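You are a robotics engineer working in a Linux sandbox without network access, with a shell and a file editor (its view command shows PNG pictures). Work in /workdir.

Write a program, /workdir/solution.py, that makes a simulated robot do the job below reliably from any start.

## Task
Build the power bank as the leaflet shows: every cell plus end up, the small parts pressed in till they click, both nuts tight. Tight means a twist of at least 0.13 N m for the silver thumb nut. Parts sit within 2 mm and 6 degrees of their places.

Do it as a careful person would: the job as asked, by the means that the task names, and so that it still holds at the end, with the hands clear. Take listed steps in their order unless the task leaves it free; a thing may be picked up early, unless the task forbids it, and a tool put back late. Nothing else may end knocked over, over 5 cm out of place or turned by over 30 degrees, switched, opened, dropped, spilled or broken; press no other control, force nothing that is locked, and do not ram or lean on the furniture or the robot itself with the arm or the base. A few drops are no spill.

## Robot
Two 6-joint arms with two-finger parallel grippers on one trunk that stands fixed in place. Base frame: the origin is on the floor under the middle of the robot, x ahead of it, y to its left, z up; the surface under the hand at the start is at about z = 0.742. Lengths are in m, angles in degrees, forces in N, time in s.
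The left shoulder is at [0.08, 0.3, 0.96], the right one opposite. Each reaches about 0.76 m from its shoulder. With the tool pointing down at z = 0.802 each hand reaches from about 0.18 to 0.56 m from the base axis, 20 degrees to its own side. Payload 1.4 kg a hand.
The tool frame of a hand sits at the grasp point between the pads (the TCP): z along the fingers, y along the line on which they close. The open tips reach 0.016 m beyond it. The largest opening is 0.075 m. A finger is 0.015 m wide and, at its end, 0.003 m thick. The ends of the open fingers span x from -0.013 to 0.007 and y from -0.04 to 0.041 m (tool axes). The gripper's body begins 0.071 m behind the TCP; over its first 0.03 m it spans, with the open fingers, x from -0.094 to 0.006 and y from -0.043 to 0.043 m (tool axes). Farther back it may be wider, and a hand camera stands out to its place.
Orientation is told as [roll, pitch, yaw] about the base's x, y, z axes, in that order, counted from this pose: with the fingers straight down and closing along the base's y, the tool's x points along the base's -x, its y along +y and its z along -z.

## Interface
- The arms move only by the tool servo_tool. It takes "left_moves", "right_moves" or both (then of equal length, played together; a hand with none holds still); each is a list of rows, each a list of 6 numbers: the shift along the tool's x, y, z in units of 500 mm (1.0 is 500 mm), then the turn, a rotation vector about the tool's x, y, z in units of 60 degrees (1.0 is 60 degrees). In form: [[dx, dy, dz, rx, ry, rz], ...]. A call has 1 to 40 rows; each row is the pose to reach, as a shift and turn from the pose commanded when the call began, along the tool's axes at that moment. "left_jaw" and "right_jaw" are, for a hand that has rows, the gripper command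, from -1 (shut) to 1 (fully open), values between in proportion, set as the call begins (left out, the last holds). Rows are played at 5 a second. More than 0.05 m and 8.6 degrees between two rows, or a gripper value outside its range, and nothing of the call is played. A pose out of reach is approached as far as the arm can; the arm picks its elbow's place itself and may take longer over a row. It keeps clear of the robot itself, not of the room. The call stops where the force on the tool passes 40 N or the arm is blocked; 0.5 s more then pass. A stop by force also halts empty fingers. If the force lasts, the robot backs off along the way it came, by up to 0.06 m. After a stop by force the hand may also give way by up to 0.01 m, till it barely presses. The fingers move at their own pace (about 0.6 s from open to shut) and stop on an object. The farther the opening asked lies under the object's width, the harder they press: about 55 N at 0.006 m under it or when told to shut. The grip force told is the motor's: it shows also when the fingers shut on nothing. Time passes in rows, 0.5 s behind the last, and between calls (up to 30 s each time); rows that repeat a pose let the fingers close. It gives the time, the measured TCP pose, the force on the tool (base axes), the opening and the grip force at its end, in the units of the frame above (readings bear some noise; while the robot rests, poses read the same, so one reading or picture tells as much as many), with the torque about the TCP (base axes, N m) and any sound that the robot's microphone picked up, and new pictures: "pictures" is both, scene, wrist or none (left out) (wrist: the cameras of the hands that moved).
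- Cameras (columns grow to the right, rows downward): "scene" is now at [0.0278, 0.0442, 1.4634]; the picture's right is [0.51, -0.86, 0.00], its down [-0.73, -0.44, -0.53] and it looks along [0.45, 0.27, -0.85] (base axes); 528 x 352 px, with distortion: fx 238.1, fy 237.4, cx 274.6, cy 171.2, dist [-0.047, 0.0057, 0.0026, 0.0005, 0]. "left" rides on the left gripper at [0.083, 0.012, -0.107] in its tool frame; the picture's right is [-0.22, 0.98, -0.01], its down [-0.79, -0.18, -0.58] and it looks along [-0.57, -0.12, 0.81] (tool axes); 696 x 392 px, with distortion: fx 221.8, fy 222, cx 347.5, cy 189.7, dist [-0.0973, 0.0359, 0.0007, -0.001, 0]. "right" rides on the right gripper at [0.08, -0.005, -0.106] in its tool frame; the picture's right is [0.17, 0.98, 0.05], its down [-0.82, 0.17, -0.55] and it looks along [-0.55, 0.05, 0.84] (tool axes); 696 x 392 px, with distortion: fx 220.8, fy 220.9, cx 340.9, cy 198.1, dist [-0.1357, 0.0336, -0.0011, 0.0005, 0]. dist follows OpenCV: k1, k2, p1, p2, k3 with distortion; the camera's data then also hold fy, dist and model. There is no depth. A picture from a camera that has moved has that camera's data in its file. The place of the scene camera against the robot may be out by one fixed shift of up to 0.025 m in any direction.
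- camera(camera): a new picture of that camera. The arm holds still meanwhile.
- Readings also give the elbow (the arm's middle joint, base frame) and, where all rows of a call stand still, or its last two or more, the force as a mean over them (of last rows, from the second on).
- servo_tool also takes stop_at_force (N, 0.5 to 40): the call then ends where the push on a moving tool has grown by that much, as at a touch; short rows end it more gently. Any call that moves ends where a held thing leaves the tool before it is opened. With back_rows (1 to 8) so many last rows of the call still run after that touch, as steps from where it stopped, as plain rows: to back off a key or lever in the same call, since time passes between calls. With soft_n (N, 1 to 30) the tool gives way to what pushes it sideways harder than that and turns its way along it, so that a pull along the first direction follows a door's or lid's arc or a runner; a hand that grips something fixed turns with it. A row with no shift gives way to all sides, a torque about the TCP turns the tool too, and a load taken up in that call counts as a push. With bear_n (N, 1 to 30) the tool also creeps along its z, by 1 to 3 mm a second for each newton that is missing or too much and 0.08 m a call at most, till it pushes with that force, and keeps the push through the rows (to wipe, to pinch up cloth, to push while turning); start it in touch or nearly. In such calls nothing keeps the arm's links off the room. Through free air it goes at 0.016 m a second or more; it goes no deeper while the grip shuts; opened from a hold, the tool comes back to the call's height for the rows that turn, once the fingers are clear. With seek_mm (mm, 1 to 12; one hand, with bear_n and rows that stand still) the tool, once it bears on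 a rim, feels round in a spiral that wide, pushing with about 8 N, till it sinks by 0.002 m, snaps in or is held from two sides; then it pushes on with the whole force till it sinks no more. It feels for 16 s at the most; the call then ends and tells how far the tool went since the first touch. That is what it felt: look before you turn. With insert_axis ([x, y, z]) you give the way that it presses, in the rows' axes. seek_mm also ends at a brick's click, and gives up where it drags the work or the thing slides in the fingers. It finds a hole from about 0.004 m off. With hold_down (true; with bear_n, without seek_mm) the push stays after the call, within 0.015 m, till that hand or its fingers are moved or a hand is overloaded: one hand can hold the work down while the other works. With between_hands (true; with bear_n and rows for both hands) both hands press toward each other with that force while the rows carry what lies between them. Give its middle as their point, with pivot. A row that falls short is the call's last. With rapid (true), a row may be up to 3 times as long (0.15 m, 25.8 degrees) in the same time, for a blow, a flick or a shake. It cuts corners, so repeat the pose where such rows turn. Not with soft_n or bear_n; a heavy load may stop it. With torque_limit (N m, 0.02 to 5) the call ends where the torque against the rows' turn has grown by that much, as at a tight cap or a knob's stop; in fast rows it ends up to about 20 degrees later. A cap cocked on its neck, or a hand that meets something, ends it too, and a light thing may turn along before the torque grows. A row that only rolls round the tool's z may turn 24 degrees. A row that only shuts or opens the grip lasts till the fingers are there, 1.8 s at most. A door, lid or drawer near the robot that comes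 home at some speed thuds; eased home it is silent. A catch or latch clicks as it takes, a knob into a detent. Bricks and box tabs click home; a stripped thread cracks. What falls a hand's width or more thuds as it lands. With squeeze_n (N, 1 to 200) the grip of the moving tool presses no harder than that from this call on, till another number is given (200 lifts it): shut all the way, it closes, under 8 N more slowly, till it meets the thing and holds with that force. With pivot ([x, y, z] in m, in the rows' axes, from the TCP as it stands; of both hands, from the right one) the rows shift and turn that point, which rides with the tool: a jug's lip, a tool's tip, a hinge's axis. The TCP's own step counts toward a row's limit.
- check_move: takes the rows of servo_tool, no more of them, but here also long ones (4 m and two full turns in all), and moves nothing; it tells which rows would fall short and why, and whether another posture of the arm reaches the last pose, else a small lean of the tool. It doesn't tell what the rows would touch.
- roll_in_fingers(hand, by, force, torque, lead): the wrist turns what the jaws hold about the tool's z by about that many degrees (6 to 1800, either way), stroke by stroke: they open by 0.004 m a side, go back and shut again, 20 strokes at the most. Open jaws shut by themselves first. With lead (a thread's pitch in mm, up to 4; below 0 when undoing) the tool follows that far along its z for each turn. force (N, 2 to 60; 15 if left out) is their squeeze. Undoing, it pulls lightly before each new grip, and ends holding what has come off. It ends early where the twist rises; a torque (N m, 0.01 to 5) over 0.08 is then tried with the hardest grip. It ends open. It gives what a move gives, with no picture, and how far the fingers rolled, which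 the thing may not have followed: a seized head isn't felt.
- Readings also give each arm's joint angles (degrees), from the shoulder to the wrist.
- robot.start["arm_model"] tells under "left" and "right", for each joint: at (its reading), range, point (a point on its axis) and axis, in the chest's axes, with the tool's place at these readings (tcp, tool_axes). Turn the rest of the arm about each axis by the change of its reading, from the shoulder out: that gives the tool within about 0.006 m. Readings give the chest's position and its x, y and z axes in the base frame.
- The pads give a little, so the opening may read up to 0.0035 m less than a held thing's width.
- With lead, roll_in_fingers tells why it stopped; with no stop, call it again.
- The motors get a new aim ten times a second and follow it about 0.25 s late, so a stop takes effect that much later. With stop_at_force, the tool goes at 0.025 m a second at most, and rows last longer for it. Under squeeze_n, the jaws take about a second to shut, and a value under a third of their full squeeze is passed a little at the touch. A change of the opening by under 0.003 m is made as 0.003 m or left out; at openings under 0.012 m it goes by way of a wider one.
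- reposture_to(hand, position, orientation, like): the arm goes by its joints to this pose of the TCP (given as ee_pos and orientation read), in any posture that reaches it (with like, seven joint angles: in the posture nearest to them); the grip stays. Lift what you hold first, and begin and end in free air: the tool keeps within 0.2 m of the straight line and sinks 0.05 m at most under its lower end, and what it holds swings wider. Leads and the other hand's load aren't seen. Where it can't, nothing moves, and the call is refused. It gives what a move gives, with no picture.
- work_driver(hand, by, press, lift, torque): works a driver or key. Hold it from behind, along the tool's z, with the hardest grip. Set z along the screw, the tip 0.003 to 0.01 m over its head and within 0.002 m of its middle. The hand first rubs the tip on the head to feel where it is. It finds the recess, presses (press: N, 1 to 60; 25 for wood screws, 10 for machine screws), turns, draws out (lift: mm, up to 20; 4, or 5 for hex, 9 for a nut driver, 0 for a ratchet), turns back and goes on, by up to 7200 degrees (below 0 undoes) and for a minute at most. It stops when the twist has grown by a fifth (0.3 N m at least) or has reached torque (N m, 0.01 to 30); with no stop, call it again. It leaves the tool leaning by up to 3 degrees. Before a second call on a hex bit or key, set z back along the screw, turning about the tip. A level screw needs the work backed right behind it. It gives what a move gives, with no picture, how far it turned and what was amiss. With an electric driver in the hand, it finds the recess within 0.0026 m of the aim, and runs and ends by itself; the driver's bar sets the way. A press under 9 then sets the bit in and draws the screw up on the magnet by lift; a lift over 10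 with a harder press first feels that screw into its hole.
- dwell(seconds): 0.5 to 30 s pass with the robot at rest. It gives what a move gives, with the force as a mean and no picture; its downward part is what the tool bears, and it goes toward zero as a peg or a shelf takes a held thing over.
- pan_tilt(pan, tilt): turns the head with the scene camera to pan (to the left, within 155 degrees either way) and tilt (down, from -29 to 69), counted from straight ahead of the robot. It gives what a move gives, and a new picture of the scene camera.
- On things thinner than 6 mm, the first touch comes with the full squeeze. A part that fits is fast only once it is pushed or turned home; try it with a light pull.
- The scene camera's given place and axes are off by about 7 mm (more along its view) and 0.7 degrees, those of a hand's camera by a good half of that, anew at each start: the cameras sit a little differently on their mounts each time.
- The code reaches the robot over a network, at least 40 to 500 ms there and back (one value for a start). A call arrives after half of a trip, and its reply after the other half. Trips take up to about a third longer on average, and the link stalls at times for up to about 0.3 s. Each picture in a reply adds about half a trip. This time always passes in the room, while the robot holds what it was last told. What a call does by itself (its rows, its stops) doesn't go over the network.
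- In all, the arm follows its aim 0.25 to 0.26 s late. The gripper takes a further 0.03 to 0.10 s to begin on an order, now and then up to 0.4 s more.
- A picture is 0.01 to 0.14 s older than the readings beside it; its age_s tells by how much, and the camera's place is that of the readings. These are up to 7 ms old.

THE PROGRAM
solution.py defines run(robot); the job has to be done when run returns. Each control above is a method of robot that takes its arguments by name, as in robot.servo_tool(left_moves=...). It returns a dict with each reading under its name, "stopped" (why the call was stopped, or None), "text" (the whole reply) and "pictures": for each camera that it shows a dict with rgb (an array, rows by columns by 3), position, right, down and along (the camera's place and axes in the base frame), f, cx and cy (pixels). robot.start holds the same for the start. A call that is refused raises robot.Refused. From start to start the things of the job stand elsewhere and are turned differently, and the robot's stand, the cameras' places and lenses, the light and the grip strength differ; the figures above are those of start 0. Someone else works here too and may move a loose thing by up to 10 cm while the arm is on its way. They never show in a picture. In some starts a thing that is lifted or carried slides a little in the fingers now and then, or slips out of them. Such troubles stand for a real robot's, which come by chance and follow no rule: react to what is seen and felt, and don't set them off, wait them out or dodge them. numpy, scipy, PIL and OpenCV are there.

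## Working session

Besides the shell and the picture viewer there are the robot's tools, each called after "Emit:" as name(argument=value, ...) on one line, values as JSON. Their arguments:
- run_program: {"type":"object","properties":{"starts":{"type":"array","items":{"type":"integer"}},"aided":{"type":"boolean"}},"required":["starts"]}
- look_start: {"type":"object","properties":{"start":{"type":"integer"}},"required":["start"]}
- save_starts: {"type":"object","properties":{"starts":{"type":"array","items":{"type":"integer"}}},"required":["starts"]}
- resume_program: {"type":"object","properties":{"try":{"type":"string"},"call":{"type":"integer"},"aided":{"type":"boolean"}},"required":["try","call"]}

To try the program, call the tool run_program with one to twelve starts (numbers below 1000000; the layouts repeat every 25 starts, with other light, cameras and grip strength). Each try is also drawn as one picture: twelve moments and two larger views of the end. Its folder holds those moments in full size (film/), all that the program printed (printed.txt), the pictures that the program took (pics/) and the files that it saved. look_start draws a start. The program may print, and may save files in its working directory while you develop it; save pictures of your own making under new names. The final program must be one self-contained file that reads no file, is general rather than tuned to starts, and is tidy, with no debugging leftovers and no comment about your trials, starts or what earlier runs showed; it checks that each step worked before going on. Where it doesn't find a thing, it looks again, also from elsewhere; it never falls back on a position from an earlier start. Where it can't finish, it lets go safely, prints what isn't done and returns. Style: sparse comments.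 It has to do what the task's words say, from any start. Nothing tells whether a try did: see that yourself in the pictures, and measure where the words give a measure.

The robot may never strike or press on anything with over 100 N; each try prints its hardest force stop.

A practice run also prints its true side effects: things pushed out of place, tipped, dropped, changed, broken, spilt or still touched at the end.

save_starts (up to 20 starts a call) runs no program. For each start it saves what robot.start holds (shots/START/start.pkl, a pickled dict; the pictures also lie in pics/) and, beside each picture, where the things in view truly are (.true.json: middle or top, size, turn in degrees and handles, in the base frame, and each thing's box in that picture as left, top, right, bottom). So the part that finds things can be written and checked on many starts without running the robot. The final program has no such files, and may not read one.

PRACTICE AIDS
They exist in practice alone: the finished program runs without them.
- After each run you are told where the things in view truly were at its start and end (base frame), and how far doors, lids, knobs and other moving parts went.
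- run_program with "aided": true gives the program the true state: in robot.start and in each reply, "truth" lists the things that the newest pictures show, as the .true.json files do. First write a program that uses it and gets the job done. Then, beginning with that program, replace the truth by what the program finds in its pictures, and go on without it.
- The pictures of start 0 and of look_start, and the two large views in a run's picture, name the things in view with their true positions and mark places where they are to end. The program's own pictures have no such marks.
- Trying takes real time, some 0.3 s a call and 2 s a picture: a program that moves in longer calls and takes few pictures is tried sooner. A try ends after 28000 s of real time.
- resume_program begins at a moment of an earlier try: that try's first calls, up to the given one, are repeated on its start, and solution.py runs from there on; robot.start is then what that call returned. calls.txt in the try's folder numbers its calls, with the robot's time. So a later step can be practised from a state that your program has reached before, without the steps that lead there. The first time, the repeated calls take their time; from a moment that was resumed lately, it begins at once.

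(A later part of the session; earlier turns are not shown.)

```bash
cd /workdir && cat src/60_grasp.py | head -420
```

```text
# ---------------------------------------------------------------- choosing grasps

# Place (x, y), direction and width of each pinch, the heights of the fingertips and of the part there, and a cost.
PINCHES = {
    **dict.fromkeys(("pink cell", "green cell"), [(0, 0, 0, 18, z, z + 10, (55 - z) / 25) for z in (55, 42, 28, 3)]),
    "contact plate": [(x, 0, 0, 44, z, 4, abs(x) / 25 + (z == 0)) for x in (0, -20, 20, -38, 38, -46, 46) for z in (-2.5, 0)],
    "charge board": [(x, 0, 0, 36, z, 2.6, abs(x) / 25 + (z == 0)) for x in (0, -16, 16) for z in (-0.8, 0)],
    "lamp chip": [(0, 0, turn, 18, 1.7, 5, 0) for turn in (0, 90)],
    "port block": [(0, 0, 0, 30, 6, 15, 0), (0, 0, 90, 16, 6, 15, 0)],
    "sleeve": [(x, 0, 0, 54, 52, 70, abs(x) / 25) for x in (0, -20, 20, -40, 40, -50, 50)],
    "top plate": [(x, 0, 0, 54, 0.5, 6, abs(x) / 25) for x in (0, -20, 20, -40, 40, -50, 50)],
    "nut": [(0, 0, 0, 20, 3.8, 13, 0)],
    "button": [(0, 0, 0, 12.3, 7.8, 14, 0)],
    "dome": [(0, 0, 0, 25.8, 7.5, 13.2, 0)],
}
FLAT = "charge board", "lamp chip"
SYMMETRY = {"lamp chip": 4, "port block": 2, "sleeve": 2}
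PAD = MM * np.array([(x, 0, z) for x in np.arange(-9, 6.6, 0.5) for z in np.arange(-5, 14.1, 0.5) if z + abs(x) < 20])
Grasp = collections.namedtuple("Grasp", "T approach width opening cost")
Plan = collections.namedtuple("Plan", "cost thing arm grasp goal")


def grasps(thing):
    """The poses of a hand that pinches the thing as it lies, in the thing's frame."""
    return grasps_from(thing.shape, (0, 0, 1) if thing.upright else tuple(thing.T[2, :3].round(2)))


@functools.lru_cache(4)
def grasps_from(shape, up):
    found, scale, upright = [], shape.scale, up == (0, 0, 1)
    tall = shape.box[1, 2]
    for x, y, turn, width, tip, top, cost in PINCHES[shape.name] + [(0, 0, None, tall + 0.5, 0, tall, 3)]:
        axes = np.array([UP, -UP]) if turn is None else rot(2, np.arange(turn, 360, 15 if shape.round else 180) * DEG)[:, :, 1]
        axes = axes[abs(axes @ up) < 0.14 + 0.1 * (not shape.round)]
        if not len(axes) or upright and top < tall - 6:
            continue
        ahead = unit(np.cross(axes, up))
        frames = pose(np.stack([ahead, axes, np.cross(ahead, axes)], -1), scale * np.array([x, y, (tip + top) / 2]))
        depth = (top - tip) / 2 if upright else np.clip(-((shape.edges[:, :3] - frames[0, :3, 3] / scale) @ up).min() - 1.5, 1, 4.5)
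        twistable = upright and shape.box[1, :2].max() > max(14, 0.6 * width)
        for lean, twist in itertools.product(range(-45, 71, 5), (0, 12, -12, 24, -24, 35, -35) if twistable else (0,)):
            pad = PAD @ tool_axes(0, lean * DEG).T
            z = -depth * scale - pad[:, 2].min()
            touching = pad[(pad[:, 2] + z > -(tip + top) / 2 * scale) & (pad[:, 2] + z < depth * scale)]
            T = pose(tool_axes(0, lean * DEG), (-touching[:, 0].mean(), 0, z))
            opening = width * scale / np.cos(twist * DEG) + 16 * MM * abs(np.tan(twist * DEG)) + 14 * MM
            found += [Grasp(*poses, width * scale, min(opening, 0.075), cost + (lean / 50) ** 2 + abs(twist) / 8)
                      for poses in frames[:, None] @ spin(2, [0, twist * DEG]) @ T if opening < 0.084]
    return found


def alike(shape, T):
    """All poses in which the shape looks the same."""
    count = 24 if shape.round else SYMMETRY.get(shape.name, 1)
    return (T[..., None, :, :] @ spin(2, np.arange(count) * 2 * np.pi / count)).reshape(-1, 4, 4)


def levelled(shape, R):
    """The nearest way for the shape to lie flat."""
    ways = np.r_[[unit(R[2] * [1, 1, 0])] if shape.round else compass(4), [UP, -UP]]
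    return Rotation.align_vectors(UP, R @ ways[np.argmax(ways @ R[2])])[0].as_matrix() @ R


def placings(shape, places, lie):
    return places[:, None] @ spin(2, np.arange(24) * 15 * DEG) @ resting(shape, lie, 0)


def ends(shape):
    return shape.bounds() * [not shape.round, 0, 0]


def aside(shape, T, goal):
    return (apply(T, ends(shape)) - apply(goal, ends(shape)))[:, :2].ravel()


class Handler(Rig):
    """Picks parts up and steers them to their places."""

    STRADDLE, PITCH, TIGHT = 0.034, 0.75 * MM, 0.185
    setbacks = 0

    def strain(self, arm, tools, lift, thing, slant=0.25):
        """A cost that grows as the tool poses, also when lifted, near the arm's limits; endless where the hand has no room."""
        outer = np.r_[apply(arm.calibration.mount, corners((-0.023, -0.023, -0.03), (0.023, 0.023, 0))),
                      corners(*PALM[1]), [(-0.044, 0, -0.2), (0.02, 0, -0.12)]]
        costs = np.full(tools.shape[:-2], np.inf)
        fine = (abs(tools[..., 2, 1]) < slant) & ((tools[..., 2, :3] @ outer.T).min(-1) + tools[..., 2, 3] > self.scene.level)
        room = np.minimum(*(arm.room(arm.joints(shift(z=z) @ tools[fine])) for z in (0, lift)))
        fine[fine] = room > 0
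        costs[fine] = np.where(self.scene.inside(apply(tools[fine], outer), thing).any(-1), np.inf,
                               3 * np.exp(-room[room > 0] / (7 * DEG)) + 0.6 * abs(tools[fine][:, 2, 1]) / slant ** 2)
        return costs

    def choose_grasp(self, thing, goal, release, hover):
        """The cheapest plan to take the thing to the goal, over which the hand works between two heights."""
        shape, rooms, options = thing.shape, {}, []
        candidates, goals, sunk = grasps(thing), alike(shape, goal), max(self.scene.level + thing.reach(-UP), 0)
        poses, approaches = np.reshape([grasp[:2] for grasp in candidates], (-1, 2, 4, 4)).swapaxes(0, 1)

        def crowding(arm, T, gap):
            key = arm, round(gap, 3), T.round(3).tobytes()
            if key not in rooms:
                rooms[key] = self.clearance(arm, arm.joints(shift(z=sunk) @ T), arm.hand(gap, (None, None)), [thing])
            return 1.5 * np.exp(-rooms[key] / (4 * MM)) if rooms[key] > -MM else np.inf

        for arm in self.arms:
            picking = self.strain(arm, thing.T @ approaches, (20 if "cell" in shape.name else 5) * MM, thing)
            picking += [grasp.cost for grasp in candidates] + RANDOM.uniform(0, min(self.setbacks, 3), len(poses))
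            costs = picking + 1.5 * self.strain(arm, shift(z=release) @ goals[:, None] @ poses, hover - release, thing)
            options += [Plan(costs[i, k], thing, arm, candidates[k], goals[i]) for i, k in np.argwhere(costs < 16)]
        best = Plan(np.inf, thing, None, None, None)
        for cost, _, arm, grasp, T in sorted(options, key=lambda plan: plan.cost):
            if cost > best.cost:
                break
            cost += crowding(arm, thing.T @ grasp.approach, grasp.opening)
            if cost < best.cost:
                cost += crowding(arm, shift(z=release) @ T @ grasp.T, grasp.width + 0.005)
                turned = moved(shift(z=3 * MM) @ thing.T @ grasp.approach @ inv(grasp.T), shape.balls())
                if cost < best.cost and (np.allclose(grasp.T, grasp.approach) or self.scene.clearance(turned, [thing]) > 0):
                    best = Plan(cost, thing, arm, grasp, T)
        return best

    def ease(self, thing, spots, candidates, costs):
        """For each spot, the least cost of holding the thing there in one of the grasps, whose other costs are given by arm."""
        total = np.full(spots.shape[:-2], np.inf)
        for arm in self.arms:
            level = [self.strain(arm, spots[::-(len(spots) // 5 + 1)] @ grasp.T, 0, thing).min() if cost < 16 else np.inf
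                     for grasp, cost in zip(candidates, costs[arm])]
            for k in np.argsort(costs[arm] + level)[:min(12, np.isfinite(level).sum())]:
                total = np.minimum(total, costs[arm][k] + self.strain(arm, spots @ candidates[k].T, 5 * MM, thing))
        return total

    def choose_stopover(self, thing, task=None, lie=np.eye(3), avoid=None):
        """A plan that sets the thing down where a new grasp can go on with the task; its cost covers both."""
        shape, start, candidates, places = thing.shape, thing.T, grasps(thing), self.scene.free_spots(thing)
        spots, rests = (placings(shape, places, R) for R in (lie, levelled(shape, lie)))
        best = Plan(np.inf, thing, None, None, None)
        if not candidates or not len(spots):
            return best
        _, approaches, _, _, own = (np.array(column) for column in zip(*candidates))
        remoteness = sum(norm(spots[..., :2, 3] - arm.base[:2]) for arm in self.arms)
        costs = self.ease(thing, spots, candidates, {arm: own + self.strain(arm, start @ approaches, 5 * MM, thing) for arm in self.arms})
        costs += 3 * remoteness + RANDOM.uniform(0, 0.5, costs.shape)
        if avoid:
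            costs[norm(spots[..., :3, 3] - avoid.middle) < 0.15] = np.inf
        if task:
            (goal, release, hover), rested = task, Thing(shape, rests[0, 0])
            turns = len(alike(shape, start)) if rested.upright else 1
            candidates = grasps(rested)[::24 if turns == 24 else 1]
            poses, _, _, _, own = (np.array(column) for column in zip(*candidates))
            tools = shift(z=release) @ alike(shape, goal)[:, None] @ poses
            going = self.ease(thing, rests, candidates, {arm: own + self.strain(arm, tools, hover - release, thing).min(0) for arm in self.arms})
            costs += np.min([np.roll(going, k, 1) for k in range(0, 24, 24 // turns)], axis=0, initial=30)
        for tried in range(25):
            k = np.unravel_index(costs.argmin(), costs.shape)
            if costs[k] == np.inf or (tried > 5 and (best.cost < 30 or best.arm is None)):
                break
            costs += 3 * np.exp(-norm(spots[..., :3, 3] - spots[k][:3, 3]) / 0.05 - norm(spots[..., :3, 0] - spots[k][:3, 0]) * (not shape.round))
            plan = self.choose_grasp(thing, spots[k], MM, 8 * MM)
            thing.T = rests[k]
            onward = min(self.choose_grasp(thing, *task).cost, 30 + 20 * remoteness[k]) if task and plan.arm else 3 * remoteness[k]
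            thing.T = start
            best = min(best, plan._replace(cost=plan.cost + onward), key=lambda plan: plan.cost)
        return best

    def choose_turn(self, thing):
        """A plan that sets the thing down nearer to upright, or else as it lies at a better place for that."""
        def lies(tilt):
            return [rot(axis, sign * tilt * DEG) for axis in (0, 1) for sign in (1, -1)][:1 if shape.round or not tilt else 4]

        def task(tilt):
            few = places[[abs(norm((places[:, :3, 3] - arm.base)[:, :2]) - reach).argmin() for arm in self.arms for reach in (0.22, 0.42)]]
            return np.array([placings(shape, few, lie)[:, ::2] for lie in lies(tilt)]), MM, 8 * MM

        shape, places = thing.shape, self.scene.free_spots(thing)
        tilts, onward = (0,) if "cell" in shape.name else (0, 10, 18), None
        if thing.T[2, 2] < -0.5:
            tilts, onward = ((90, 100), task(10)) if len(shape.lies) > 2 else ((60, 70, 80), None)
        for tilt in tilts:
            plan = min((self.choose_stopover(thing, onward, lie) for lie in lies(tilt)), key=lambda plan: plan.cost)
            if plan.arm:
                return plan
        return self.choose_stopover(thing, task(tilts[-1]), levelled(shape, thing.T[:3, :3]))

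    def remoteness(self, point):
        return min(norm((point - arm.base)[:2]) for arm in self.arms)

    def settle(self, arm, goal, miss, tries=6):
        """Steers the joints to the goal till the miss, in shares of what is allowed, is small enough."""
        aim, T = arm.aim_for(goal), arm.tool_at(goal)
        way = arm.trail(arm.line(T))
        self.make_room(arm, [goal])
        for k in range(tries):
            self.follow(arm, way + arm.shiver(aim))
            self.look(arm)
            arm.bias += 0.15 * np.clip(aim - arm.reading - arm.bias, -0.3 * DEG, 0.3 * DEG)
            trace("   miss", (arm.tool - T)[:3, 3] / MM, round(miss(), 1), round(arm.view.support))
            if miss() < 1 + 0.2 * k:
                break
            aim, way = aim + arm.towards(T) / min(1.2 + 0.4 * k, 2), []

    def confirm(self, arm, thing, near=False):
        """Makes sure that the thing still lies where it was seen; from near, the hand's shadow leaves less to judge by."""
        views, before = [self.look(arm)], thing.T
        others = [other for other in self.scene.things if other is not thing]
        fit([thing.doubt(1.5 if near else 3, 0.5, 0.5, 3)], views, others)
        rating = likeness(thing, views, others)(thing.T[None], 0)[0]
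        placed = arm.view.support > 40
        searches = 0 if near or thing.reviewed and placed else 1 if thing.reviewed else 2
        for flat, turn, gain, least in [(5, 6, 1.15, 0.15), (15, 15, 1.4, 0.3)][:searches]:
            if rating < 0.4:
                rival = Thing(thing.shape, before).doubt(flat, 0.5, 0.5, turn)
                better = search(rival, views, others, 400)
                if better > max(gain * rating, least):
                    fit([rival.doubt(2, 0.5, 0.5, 3)], views, others)
                    thing.T, rating = rival.T, better
        trace("  seen", (thing.T - before)[:3, 3] / MM, round(rating, 2), round(thing.agreement, 2), round(arm.view.support))
        if rating < 0.15 * thing.shape.plainness and not near and not thing.reviewed:
            self.lose(thing, "is no longer where it was")
        if norm(thing.T[:3, 3] - before[:3, 3]) > (4 if near or placed else 7) * MM:
            self.unsure.append(thing)
            raise Trouble(f"the {thing} has moved")
        thing.reviewed = False

    def pick(self, plan):
        _, thing, arm, grasp, _ = plan
        above = self.rise(arm, arm.joints(thing.T @ grasp.approach), arm.hand(grasp.opening), [thing])
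        self.travel(arm, above[min(3, len(above) - 1)], grasp.opening)
        self.focus = thing
        self.confirm(arm, thing)
        T = thing.T @ grasp.approach
        allowed = MM * np.array([1.5, 1.5, 1.5 if T[2, 3] > self.scene.level + 0.05 and thing.radius > 0.03 else 0.6])
        self.steer(arm, thing, T, allowed)
        self.confirm(arm, thing, near=True)
        self.focus = None
        for rows, squeeze in (9, 6), (3, 30):
            arm.play([arm.aim] * rows, gap=0, squeeze_n=squeeze)
        trace("  gap", arm.gap / MM, round(grasp.width / MM, 1))
        if not -4 * MM < arm.gap - grasp.width < 2 * MM:
            self.follow(arm, [arm.aim] * 4, gap=max(grasp.opening, arm.gap + 8 * MM))
            self.back_off(arm, thing)
            self.lose(thing, "was not caught well")
        # The shutting fingers centre the part and turn it into line.
        grip = inv(self.look(arm).tool) @ thing.T
        pinch = grip @ grasp.T
        grip = shift(y=-pinch[1, 3]) @ about(pinch[:3, 3], cv2.Rodrigues(np.cross(pinch[:3, 1], [0, 1, 0]))[0]) @ grip
        arm.held, arm.grip, arm.sure_grip, arm.width = thing, grip, grip, arm.gap
        self.gauge(arm, slips=[(0.5, 0.5)])
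        arm.sure_grip = arm.grip

    def gauge(self, arm, base=None, slips=((1.5, 2), (4, 8))):
        """Finds the held part, and with both cameras the base that it goes on, in new pictures."""
        views, held, things, trials = [self.look(a) for a in (arm, arm.partner)[:2 if base else 1]], arm.held, self.scene.things, []
        if base:
            before = base.T  # dev
            self.scene.track(base, views, loose_views=True)
        for slide, swing in slips:
            lever = adjoint(inv(arm.grip)) * np.r_[MM * np.array([slide, 0.6, slide]), DEG * np.array([0.7, swing, 0.7])]
            held.T, held.cov = arm.view.tool @ arm.sure_grip, lever @ lever.T
            rating = search(held, views, things, colour_weight=0.6)
            trials.append((0.89 * rating - 0.03 if trials else rating, held.T, held.cov, bool(trials)))
            if rating > 0.6:
                break
        held.rating, held.T, held.cov, slid = max(trials, key=lambda trial: trial[0])
        fit([held], views, things, (2, 1.5))
        trace("   gauge", offset(arm.sure_grip, inv(arm.view.tool) @ held.T) / np.repeat([MM, DEG], 3), [round(100 * t[0]) for t in trials], round(held.agreement, 2), base and (offset(before, base.T)[[0, 1, 5]] / [MM, MM, DEG], round(float(base.agreement), 2), [len(outline(v, held, things)[0]) for v in views], round(norm(views[1].eye - held.middle), 2)))
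        arm.locate()
        arm.grip = inv(arm.tool) @ held.T
        if slid and held.rating > 0.3 or base and likeness(held, views[1:], things, 0.6)(held.T[None], 0)[0] > 0.35:
            arm.sure_grip = arm.grip

    def trim(self, arm, miss, tolerance):
        """Steers by the wrist alone, which moves finest, till the miss is within the tolerance."""
        for k in range(5):
            now, step = miss(arm.q), arm.wrist_step(miss)
            trace("    trim", now[:4] / MM, round(arm.view.support))
            if abs(now).max() < tolerance * (1 + 0.15 * k) or abs(miss(arm.q + step) - now).max() < tolerance / 2:
                break
            self.follow(arm, arm.shiver(arm.aim + np.clip(step * (0.7 if k else 0.95), -1.5 * DEG, 1.5 * DEG), WRIST_ONLY))
            self.look(arm)

    def descend(self, arm, T, height=7 * MM, tolerance=1.2 * MM):
        """Takes aim from above, and lets the shoulder alone sink till the tool is at the pose or rests on something."""
        def landing():
            return arm.swung(arm.q, (T - arm.tool)[2, 3])

        self.settle(arm, arm.swung(arm.joints(T), height), lambda: norm((arm.tool_at(landing()) - T)[:2, 3]) / tolerance)
        touch = arm.aim + landing() - arm.q
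        for way, slack in (1, 0.6 * MM), (-1, 1.8 * MM), (1, 1.5 * MM):
            lead = 0.35 * DEG
            while way * (arm.tool - T)[2, 3] > slack:
                if lead > 1.4 * DEG:
                    return
                self.follow(arm, np.linspace(arm.aim, touch + way * lead * SHOULDER_ONLY, 3 if lead > 0.4 * DEG else 7))
                lead += np.clip(way * (landing() - arm.q)[1], 0.1 * DEG, 0.3 * DEG)

    def steer(self, arm, thing, T, allowed):
        """Brings the open hand to a pose about the thing, within what is allowed along the base's axes."""
        def miss():
            return (abs(arm.tool - T)[:3, 3] / allowed).max()

        self.settle(arm, arm.joints(T), miss, 3)
        if miss() > np.interp(arm.q[2] / DEG, (35, 55), (2.2, 1.5)):
            self.descend(arm, T)
            trace("   sunk", (arm.tool - T)[:3, 3] / MM)
        if abs(arm.tool - T)[:3, 3].max() > (5 + 0.5 * self.setbacks) * MM:
            self.back_off(arm, thing)
            self.unsure += self.scene.neighbours(thing)
            raise Trouble(f"the hand does not get to the {thing}")

    def line_up(self, arm, goal, tolerance, hover=3.5 * MM):
        """Brings the held part to where the shoulder alone can lower it into the pose; returns the aim for that."""
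        held = arm.held

        def landing(q):
            return arm.swung(q, (goal - arm.tool_at(q) @ arm.grip)[2, 3])

        def miss(q):
            return aside(held.shape, arm.tool_at(landing(q)) @ arm.grip, goal)

        self.settle(arm, arm.swung(arm.joints(goal @ inv(arm.grip)), hover),
                    lambda: max(abs(miss(arm.q)).max(), abs(held.T[2, 3] - goal[2, 3] - hover)) / (2.5 * MM))
        self.trim(arm, miss, tolerance)
        return arm.aim + landing(arm.q) - arm.q

    def lower(self, arm, touch, height):
        """Lowers the shoulder past the aim for a touch, against its friction, till the tool has sunk by the height."""
        down, level = arm.swung(arm.q, -MM) - arm.q, arm.tool[2, 3] - height
        for lead in DEG * np.array([0.9, 1.25, 1.6]):
            self.follow(arm, np.linspace(arm.aim, touch + 4 * down + lead * SHOULDER_ONLY, 7))
            if arm.tool[2, 3] < level + 0.7 * MM:
                break

    def rummage(self, arm, touch, depth, attempt):
        sinking = np.arange(-2, depth / MM, 0.16)[:, None] * (arm.swung(arm.q, -MM) - arm.q)
        self.follow(arm, arm.stir(touch, 2.2 + 0.08 * attempt, len(sinking)) + sinking)

    def thread(self, arm, seat, entry, attempt):
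        """Feels with the nut's face for the top of the stud, and tells whether the nut then sinks onto the stud."""
        def lower(goal, tolerance, beyond):
            touch = self.line_up(arm, goal, tolerance)
            self.lower(arm, touch, (arm.held.T - goal)[2, 3] + beyond)
            return touch

        def height():
            self.look(arm)
            trace("   depth", offset(seat.at(entry), arm.held.T) / np.repeat([MM, DEG], 3), arm.force, "thread")
            return seat.miss(arm.held)[1]

        def lifts():
            for lift in 5 * MM, 8 * MM:
                self.slide(arm, seat, top + lift)
                if height() > top + 0.7 * MM:
                    return True
            return False

        lower(shift(*5 * MM * (-1) ** attempt * arm.tool[:2, 1]) @ seat.at(entry), 1.2 * MM, 5 * MM)
        top = height()
        if not lifts():
            return True
        if abs(top - entry) > 3.5 * MM:
            return False
        touch = lower(shift(*RANDOM.normal(0, 0.15 * MM * attempt, 2)) @ seat.at(top), 0.5 * MM, 2.2 * MM)
        if height() > top - 1.5 * MM:
            self.rummage(arm, touch, 9 * MM, attempt)
        return height() < top - 1.1 * MM or not lifts()

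    def enter(self, arm, seat, entry, play, attempt):
        """Lines the held part up over its seat, whose mouth is at the height entry, and tells whether it went in."""
        def inside():
            self.look(arm)
            depth = goal[2, 3] - apply(held.T, ends(held.shape))[:, 2].max()
            trace("   depth", offset(seat.at(entry), held.T) / np.repeat([MM, DEG], 3), arm.force, knack)
            beside = abs(aside(held.shape, held.T, goal)).max()
            if shallow:
                return arm.clicked or depth > -2 * MM and beside < (3.5 if knack == "hook" or seat.name in FLAT else 2) * MM
            return depth > 2 * MM and beside < play + (3 if peg else 1.5) * MM

        held, goal = arm.held, seat.at(entry)
        peg, shallow = held.shape.round and held.small, entry < 2.5 * MM
        knack = "hook" if shallow and attempt % 2 or peg and attempt % 3 != 1 else "seek" if peg else "stir"
        if knack == "hook" and self.hook(arm, seat.at(0.4 * entry) if shallow else goal):
            return inside()
        touch = self.line_up(arm, goal, max(0.6 * play, 0.5 * MM))
        self.lower(arm, touch, (held.T - goal)[2, 3])
        if not shallow and inside():
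            return True
        self.rummage(arm, touch, (9 if attempt or peg else 4.5) * MM, attempt)
        if peg and not inside() and not arm.play([arm.aim] * 3, bear_n=6, seek_mm=3, insert_axis=(-arm.tool[2, :3]).tolist()):
            arm.let_up(self.robot.dwell(seconds=0.5))
        return inside()

    def hook(self, arm, goal):
        """Slides the tilted part along till its lowest point catches in the seat, and rights it; tells whether there was room."""
        def tool(back, tilt):
            turn = about(apply(goal, corner), cv2.Rodrigues(np.cross(UP, way) * tilt * slope)[0])
            return shift(*-3.5 * MM * back * way) @ turn @ goal @ inv(arm.grip)

        shape, k = arm.held.shape, np.arange(49)
        half = shape.bounds()[1] * [1, 1, 0]
        if shape.round:
            slope, ways = 14 * DEG, np.outer([1, -1], unit(np.cross(arm.tool[:3, 1], UP))) @ goal[:3, :3]
        else:
            slope, ways = min(2.2 * MM / half[:2].min(), 11 * DEG), compass(8)[1::2]
        for way in RANDOM.permutation(ways):
            corner, way = half * (way if shape.round else np.sign(way)), goal[:3, :3] @ way
            tools = np.array([tool(*stage) for stage in zip(np.interp(k, [6, 15], [1, 0]), np.interp(k, [22, 38], [1, 0]))])
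            path, start = arm.joints(tools), tools[0] @ arm.grip
            if arm.room(path).min() > 3 * DEG and self.can_hold(arm, shift(z=2.5 * MM) @ start):
                touch = self.line_up(arm, start, 0.7 * MM)
                self.lower(arm, touch, (arm.held.T - start)[2, 3])
                forces = np.outer(np.interp(k, [8, 20, 38, 46], [0, 2.2, 2.2, 0.5]), way) - 6 * UP
                aims = [q - path[0] + arm.yielding(q, apply(goal, corner), force) for q, force in zip(path, forces)]
                self.follow(arm, arm.stir(touch, 1.3, 48) + aims[1:])
                return True
        return False

    def slide(self, arm, seat, height):
```

```bash
cd /workdir && sed -n 420,660p src/60_grasp.py
```

```text
    def slide(self, arm, seat, height):
        """Moves the held part straight up or down, with a trembling wrist."""
        way = arm.trail(arm.line(shift(z=height - seat.miss(arm.held)[1]) @ arm.tool, 1.2 * MM))
        self.follow(arm, [aim + (-1) ** k * 1.5 * arm.STICTION * WRIST_ONLY for k, aim in enumerate(way)] + way[-1:])
        self.look(arm)

    def can_hold(self, arm, goal, room=0.0):
        q = arm.joints(goal @ inv(arm.grip))
        return arm.room(q) > -2 * DEG and self.clearance(arm, q, arm.hand(load=(None, None))) > room

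    def set_aside(self, arm):
        """Sets the held thing down on a free spot nearby, upright if the grip allows it."""
        thing = arm.held
        for lift, lie in itertools.product((0, 8 * MM, 20 * MM), (np.eye(3), (arm.tool @ arm.grip)[:3, :3])):
            spots = placings(thing.shape, self.scene.free_spots(thing), lie).reshape(-1, 4, 4)
            costs = self.strain(arm, shift(z=lift) @ spots @ inv(arm.grip), 0.01, thing)
            costs += 4 * norm(spots[:, :3, 3] - thing.middle) - 200 * spots[:, 2, 3] * (not lift)
            for k in np.argsort(costs)[:min(300, np.isfinite(costs).sum())]:
                if self.can_hold(arm, shift(z=4 * MM + lift) @ spots[k]):
                    self.unsure.append(thing)
                    return self.set_down(arm, spots[k])
        raise Trouble(f"there is no room to set the {thing} down")

    def set_down(self, arm, goal):
        self.travel(arm, arm.joints(shift(z=8 * MM) @ goal @ inv(arm.grip)))
        self.follow(arm, arm.shiver(arm.aim_for(arm.joints(shift(z=8 * MM) @ goal @ inv(arm.grip)))))
        self.gauge(arm)
        self.follow(arm, arm.trail(arm.line(shift(z=goal[2, 3] - arm.held.T[2, 3] - 2 * MM) @ arm.tool, 1.5 * MM)))
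        self.gauge(arm)
        thing = arm.held
        ground = goal[2, 3] - thing.shape.reach(-goal[2, :3])
        thing.T = shift(*thing.middle[:2]) @ spin(2, heading(thing.T @ inv(goal))) @ resting(thing.shape, levelled(thing.shape, goal[:3, :3]), ground)
        self.let_go(arm)

    def let_go(self, arm):
        thing, width = arm.held, arm.gap
        gaps = [min(width + extra, 0.075) for extra in (0.014, 0.01, 0.006)]
        gap = next((g for g in gaps if self.clearance(arm, arm.q, arm.hand(g, (None, None))) > MM), gaps[-1])
        arm.held = None
        self.follow(arm, [arm.aim] * 4, gap=gap)
        self.back_off(arm, thing)

    def back_off(self, arm, thing):
        self.follow(arm, arm.trail(self.rise(arm, arm.q, arm.hand(), [thing])[1:4]))

    def choose_touch(self, thing, spots, force, roll=0, ways=np.zeros((1, 3)), depth=0.4 * MM):
        """The cost, the arm and the tool poses with which the shut fingers, reaching below the spots by the depth, push them along the ways."""
        grid = np.array(list(itertools.product(range(0, 360, 10), range(-20, 71, 5), range(-roll, roll + 1, 22))))
        grid = grid + bool(roll) * RANDOM.uniform(-1, 1, grid.shape) * [5, 2.5, 11]
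        R = tool_axes(grid[:, 0] * DEG, grid[:, 1] * DEG) @ rot(2, grid[:, 2] * DEG)
        tips = np.concatenate([np.linspace(hull[:4], hull[4:], 6) for hull in hand_hulls(0)[[3, 4, 9, 10]]]).reshape(-1, 3) @ np.swapaxes(R, 1, 2)
        level = tips[..., 2:].min(1, keepdims=True) + depth
        weights = np.swapaxes(np.exp(tips @ ways.T / MM) * (tips[..., 2:] < level), 1, 2)
        weights /= weights.sum(2, keepdims=True)
        tools = pose(R[:, None], spots - weights @ tips * [1, 1, 0] - level * UP)
        breadth = norm(np.sqrt(weights[:, 0]) * ((tips - weights[:, :1] @ tips) @ np.cross(UP, ways[0])))
        costs = np.array([self.strain(arm, tools, 0.01, thing, 1).max(1) + 2 * norm(arm.tool[:3, 3] - spots[0]) for arm in self.arms])
        costs += (grid[:, 1] / 35) ** 2 + abs(grid[:, 2]) / 200 + 12 * np.exp(-(breadth / (3 * MM)) ** 2) * thing.small
        for i, k in list(zip(*np.unravel_index(np.argsort(costs, None), costs.shape)))[:min(500, np.isfinite(costs).sum())]:
            arm = self.arms[i]
            if all(arm.room(q + arm.yielding(q, spot, -force * UP)) > 0
                   and self.clearance(arm, arm.swung(q, -3 * MM * bool(roll)), arm.hand(0), [thing]) > (1.5 - min(self.setbacks, 3)) * MM
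                   for q, spot in zip(arm.joints(tools[k]), spots)):
                return costs[i, k], arm, tools[k]
        return np.inf, None, None

    def touch_down(self, arm, T, height=7 * MM, tolerance=1.2 * MM):
        self.travel(arm, arm.swung(arm.joints(T), height + 5 * MM), 0)
        self.look(arm)
        self.descend(arm, T, height, tolerance)

    def press(self, thing, top, way):
        """Pushes the thing down with shut fingers, after drawing it along the way if there is one; tells whether it clicked."""
        spot = apply(thing.T, top) + 3 * MM * way
        _, arm, tools = self.choose_touch(thing, spot[None], 35)
        if arm is None:
            raise Trouble(f"no hand can press the {thing}")
        self.touch_down(arm, tools[0])
        arm.heard = ""
        if way.any():
            forces = np.outer(np.interp(np.arange(36), [3, 22, 28, 33], [0, 2.4, 2.4, 0]), way) - 5 * UP
            self.follow(arm, arm.stir(arm.aim_for(arm.q), 1.3, 36) + arm.yielding(arm.q, spot, forces))
            trace("   rubbed", way, arm.heard, self.look(arm).tool[:3, 3] / MM - tools[0, :3, 3] / MM)
        clicked = arm.clicked or self.push(arm, spot)
        self.back_off(arm, thing)
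        return clicked

    def pulls(self, thing):
        """Ways to shove a small thing along, or to draw it under a fingertip: a cost, its poses, and the touch."""
        top = np.array([*thing.middle[:2], thing.reach(UP)])
        for way, length in itertools.product(compass(24), (0.02, 0.03, 0.045, 0.065, 0.09, 0.12)):
            moves = pose(p=np.linspace(0, length, 6)[:, None] * way)
            last = self.remoteness(top + length * way)
            if last < max(self.remoteness(top) - 0.012, 0.55):
                bare = sample(self.scene.bare, (top[:2] + moves[:, :2, 3] - self.scene.AREA[0]) / Mosaic.PITCH) > 0.012
                cost = 40 * length * (3 - 2 * bare.mean()) + 100 * max(last - 0.65, 0) + 8 * (last > 0.668)
                start = np.interp(self.remoteness(top), (0.725, 0.742), (-5 * MM, 5 * MM))
                yield cost + 1, moves @ thing.T, dict(spots=top + np.linspace(start, length + 3 * MM, 6)[:, None] * way, force=2.5)
                if self.remoteness(top - 0.1 * way) < 0.765:
                    spots = top + (np.linspace(-9 * MM, length, 6) - top @ way - thing.reach(-way))[:, None] * way
                    yield cost, moves @ thing.T, dict(spots=spots, force=1.2, ways=way[None], depth=top[2] + thing.reach(-UP) - 4.5 * MM)

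    def swings(self, thing):
        """Ways to turn a long thing by a push at one end, likewise."""
        (x, y, tall), lift = thing.shape.bounds()[1], thing.T[2, 3] - self.scene.level
        for angle, end in itertools.product(DEG * np.array([25, -25, 40, -40, 55, -55, 70, -70]), (1, -1)):
            pivot, side = apply(thing.T, (-end * x * (0.15 if lift > 7 * MM else 0.7), 0, 0)), end * np.sign(angle)
            poses = np.array([about(pivot, R) @ thing.T for R in rot(2, np.linspace(0, angle, 5))])
            spots = apply(np.r_[[thing.T @ shift(y=-side * 9 * MM)], poses], [(end * (x - 10 * MM), -side * y, tall - 2 * MM)])[:, 0]
            ways = side * poses[[0, *range(5)], :3, 1]
            outward = self.remoteness(spots[2]) > self.remoteness(spots[1])
            if outward and tall > 0.02:
                spots[:, 2] = self.scene.level + 0.03
            depth = np.clip(spots[0, 2] - self.scene.level - 5 * MM, MM, 0.025 if outward else 0.012)
            yield 3 * abs(angle) + 7 * outward, poses, dict(spots=spots, force=1.2 * (tall < 0.02), ways=ways, depth=depth)

    def choose_coax(self, thing, bound=np.inf):
        """The cheapest way under the bound to shift the thing with a fingertip: its cost, and what coax needs."""
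        compact = thing.shape.round or thing.small
        start, skip, options, best = thing.T, [thing, *self.scene.risers[:0 if compact else None]], [], (bound,)
        for cost, poses, touch in sorted(self.pulls(thing) if compact else self.swings(thing), key=lambda way: way[0]):
            rooms = [self.scene.clearance(moved(T, thing.shape.balls()), skip, False) for T in (start, *poses)]
            if min(rooms) > min(rooms[0] - MM, 2 * MM) and len(options) < 70 and cost + 3 < bound:
                thing.T, cost = poses[-1], cost + RANDOM.uniform(0, min(0.4 * self.setbacks ** 2, 3))
                options.append((cost + min(self.choose_grasp(thing, thing.T, MM, MM).cost, 30) / 2, thing.T, touch))
                thing.T = start
        for cost, end, touch in sorted(options, key=lambda option: option[0]):
            for _ in range(1 if compact or cost > 15 else 5):
                if cost + (15 if thing.small and "ways" not in touch else 3) < best[0]:
                    touching, arm, tools = self.choose_touch(thing, roll=110, **touch)
                    best = min(best, (cost + touching, arm, tools, end, touch["force"]), key=lambda option: option[0])
        return best

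    def coax(self, thing, arm, tools, end, force):
        """Moves the shut fingers along, bearing on the thing or on the ground with the force."""
        trace("coax", thing, arm.side, (end - thing.T)[:2, 3] / MM, force, arm.joints(tools[0]) / DEG, round(np.arccos(-tools[0, 2, 2]) / DEG), round(self.remoteness(end[:3, 3]), 3))
        self.focus = thing
        self.unsure += [thing, *self.scene.neighbours(thing)]
        self.touch_down(arm, tools[0], np.clip(thing.reach(UP) - tools[0, 2, 3] + 0.02, 0.012, 0.022), 1.8 * MM)
        way = arm.way(np.concatenate([np.linspace(a, b, 4, endpoint=False) for a, b in zip(tools, tools[1:])] + [tools[-1:]]))
        weight = [arm.yielding(q, thing.middle, -force * UP) for q in way]
        self.follow(arm, [arm.aim_for(way[0]) + weight[0]] * 2)
        self.follow(arm, np.add(arm.trail(way), weight))
        thing.origin, thing.T = thing.middle, end
        self.follow(arm, arm.trail([arm.swung(arm.q, z * MM) for z in (5, 12, 20, 28)]))

    def push(self, arm, spot, forces=(8, 15, 21, 27, 33), **options):
        """Pushes down at the spot, harder and harder, and tells whether something clicked."""
        q, arm.heard, extra = arm.q, "", np.zeros(3)
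        for force in forces:
            stopped = arm.play(np.linspace(arm.aim, arm.aim_for(q) + arm.yielding(q, spot, extra - force * UP), 6), **options)
            extra += [0.3, 0.3, 0.7] * np.clip(arm.force - force * UP, -4, 4)
            trace("   press", force, arm.force, arm.heard)
            if arm.clicked or stopped:
                break
        self.follow(arm, np.linspace(arm.aim, arm.aim_for(q) + arm.yielding(q, spot, -2.0 * arm.clicked * UP), 8))
        return arm.clicked

    def choose_stroke(self, nut):
        """The arm, and its grasps on the nut one after another, for the longest clockwise stroke."""
        options = []
        for arm, grasp in itertools.product(self.arms, grasps(nut)[::24]):
            if grasp.T[0, 2] > np.sin(12 * DEG):
                outward = np.arctan2(*apply(inv(nut.T), arm.base)[1::-1]) + np.pi
                poses = spin(2, outward - np.arange(-112, 113, 7) * DEG) @ grasp.T
                joints = arm.joints(nut.T @ poses)
                free = [arm.room(q) > 3 * DEG and self.clearance(arm, q, arm.hand(self.STRADDLE), [nut]) > 3 * MM for q in joints]
                for good, cost in (free, 9), (free & (joints[:, 2] > 45 * DEG), 0):
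                    runs = [list(run) for fine, run in itertools.groupby(range(len(poses)), good.__getitem__) if fine]
                    cost += 3 * grasp.T[0, 2] + RANDOM.uniform(0, 3 * self.setbacks)
                    options += [(len(run) - cost, arm, poses[run]) for run in runs if len(run) > 3]
        if not options:
            raise Trouble("no hand can turn the nut")
        return max(options, key=lambda option: option[0])[1:]

    def straddle(self, arm, nut, grasp):
        T = nut.T @ grasp
        if norm(offset(arm.tool, T) / np.repeat([6 * MM, 20 * DEG], 3)) > 1:
            self.travel(arm, arm.swung(arm.joints(T), 0.018), self.STRADDLE)
            self.look(arm)
        self.steer(arm, nut, T, 1.1 * MM)

    def stroke(self, arm, tools, squeeze):
        """Turns with a grip so light that it slips on a snug nut, and swings back open."""
        way = arm.way(tools)
        slid_off = arm.play([arm.aim] * 7 + arm.trail(way), gap=0, squeeze_n=squeeze) or arm.gap < 15 * MM
        back = way[:norm(way - arm.q).argmin() + 1][::-1]
        trace("  stroke", round(arm.gap / MM, 1), (arm.tool - tools[-1])[:3, 3] / MM)
        self.follow(arm, [arm.aim] * 4 + arm.trail([*back, back[-1]]), gap=self.STRADDLE)
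        return not slid_off

    def twist_home(self, arm, nut, grasp, angle):
        """Turns the nut in small steps with a hard grip, by the angle at most, and returns the twist that it took."""
        def twist(step):
            turned.append(turned[-1] + step)
            self.follow(arm, arm.trail([arm.way(about(nut.middle, rot(2, -turned[-1])) @ start)] * 3))
            return (arm.torque + np.cross(arm.tool[:3, 3] - nut.middle, arm.force))[2]

        def gripped():
            return abs(arm.gap / nut.shape.scale - 18.8) < 3

        def taken():
            return max(np.mean(twists[-3:]) - 0.035, np.mean(twists[-6:]), twists[-1] - 0.2) - friction

        self.straddle(arm, nut, grasp)
        start, turned = arm.tool, [0]
        friction = np.mean([twist(2.5 * DEG) for _ in range(4)][1:])
        twists = [friction] * 6
        self.follow(arm, [arm.aim] * 7, gap=0, squeeze_n=60)
        while gripped() and turned[-1] < angle and taken() < self.TIGHT:
            twists.append(twist(DEG * (2.5 if len(twists) < 8 or twists[-1] > friction + 0.12 else 5)))
        trace("  twist", round(friction, 2), np.round((np.array(twists[4:]) - friction) * 100), round(arm.gap / MM))
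        result = taken() if gripped() else 0.05
        self.follow(arm, [arm.aim_for(arm.q)] * 2)
        self.follow(arm, [arm.aim] * 4, gap=self.STRADDLE)
        return result

    def screw(self, nut, seat, height):
        """Spins the nut down from the given height over its seat, and tells whether it came tight."""
        nut.T, twist = seat.at(), 0.0
        arm, poses = self.choose_stroke(nut)
        self.make_room(arm, arm.joints(nut.T @ poses))
        advance = self.PITCH * 7 * (len(poses) - 1) / 360
        for squeeze in 8, *[12] * 9:
            misses = 0
            for k in range(int(max(height, 0.7 * MM) / advance) + 1 if twist < 0.04 else 0):
                left = max(height - (k + 1) * advance, 0)
                nut.T = seat.at(left)
                if misses or k % 5 == 0:
                    self.straddle(arm, nut, poses[0])
                misses = 0 if self.stroke(arm, nut.T @ poses, squeeze) else misses + 1
                if misses > (3 if left > 1.5 * MM else 0):
                    break
            first = RANDOM.integers(len(poses) // 2)
            nut.T, height = seat.at(), 0
            twist = self.twist_home(arm, nut, poses[first], 7 * DEG * (len(poses) - 1 - first))
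            if twist >= self.TIGHT or misses > 3:
                break
        self.back_off(arm, nut)
        return twist >= self.TIGHT
```

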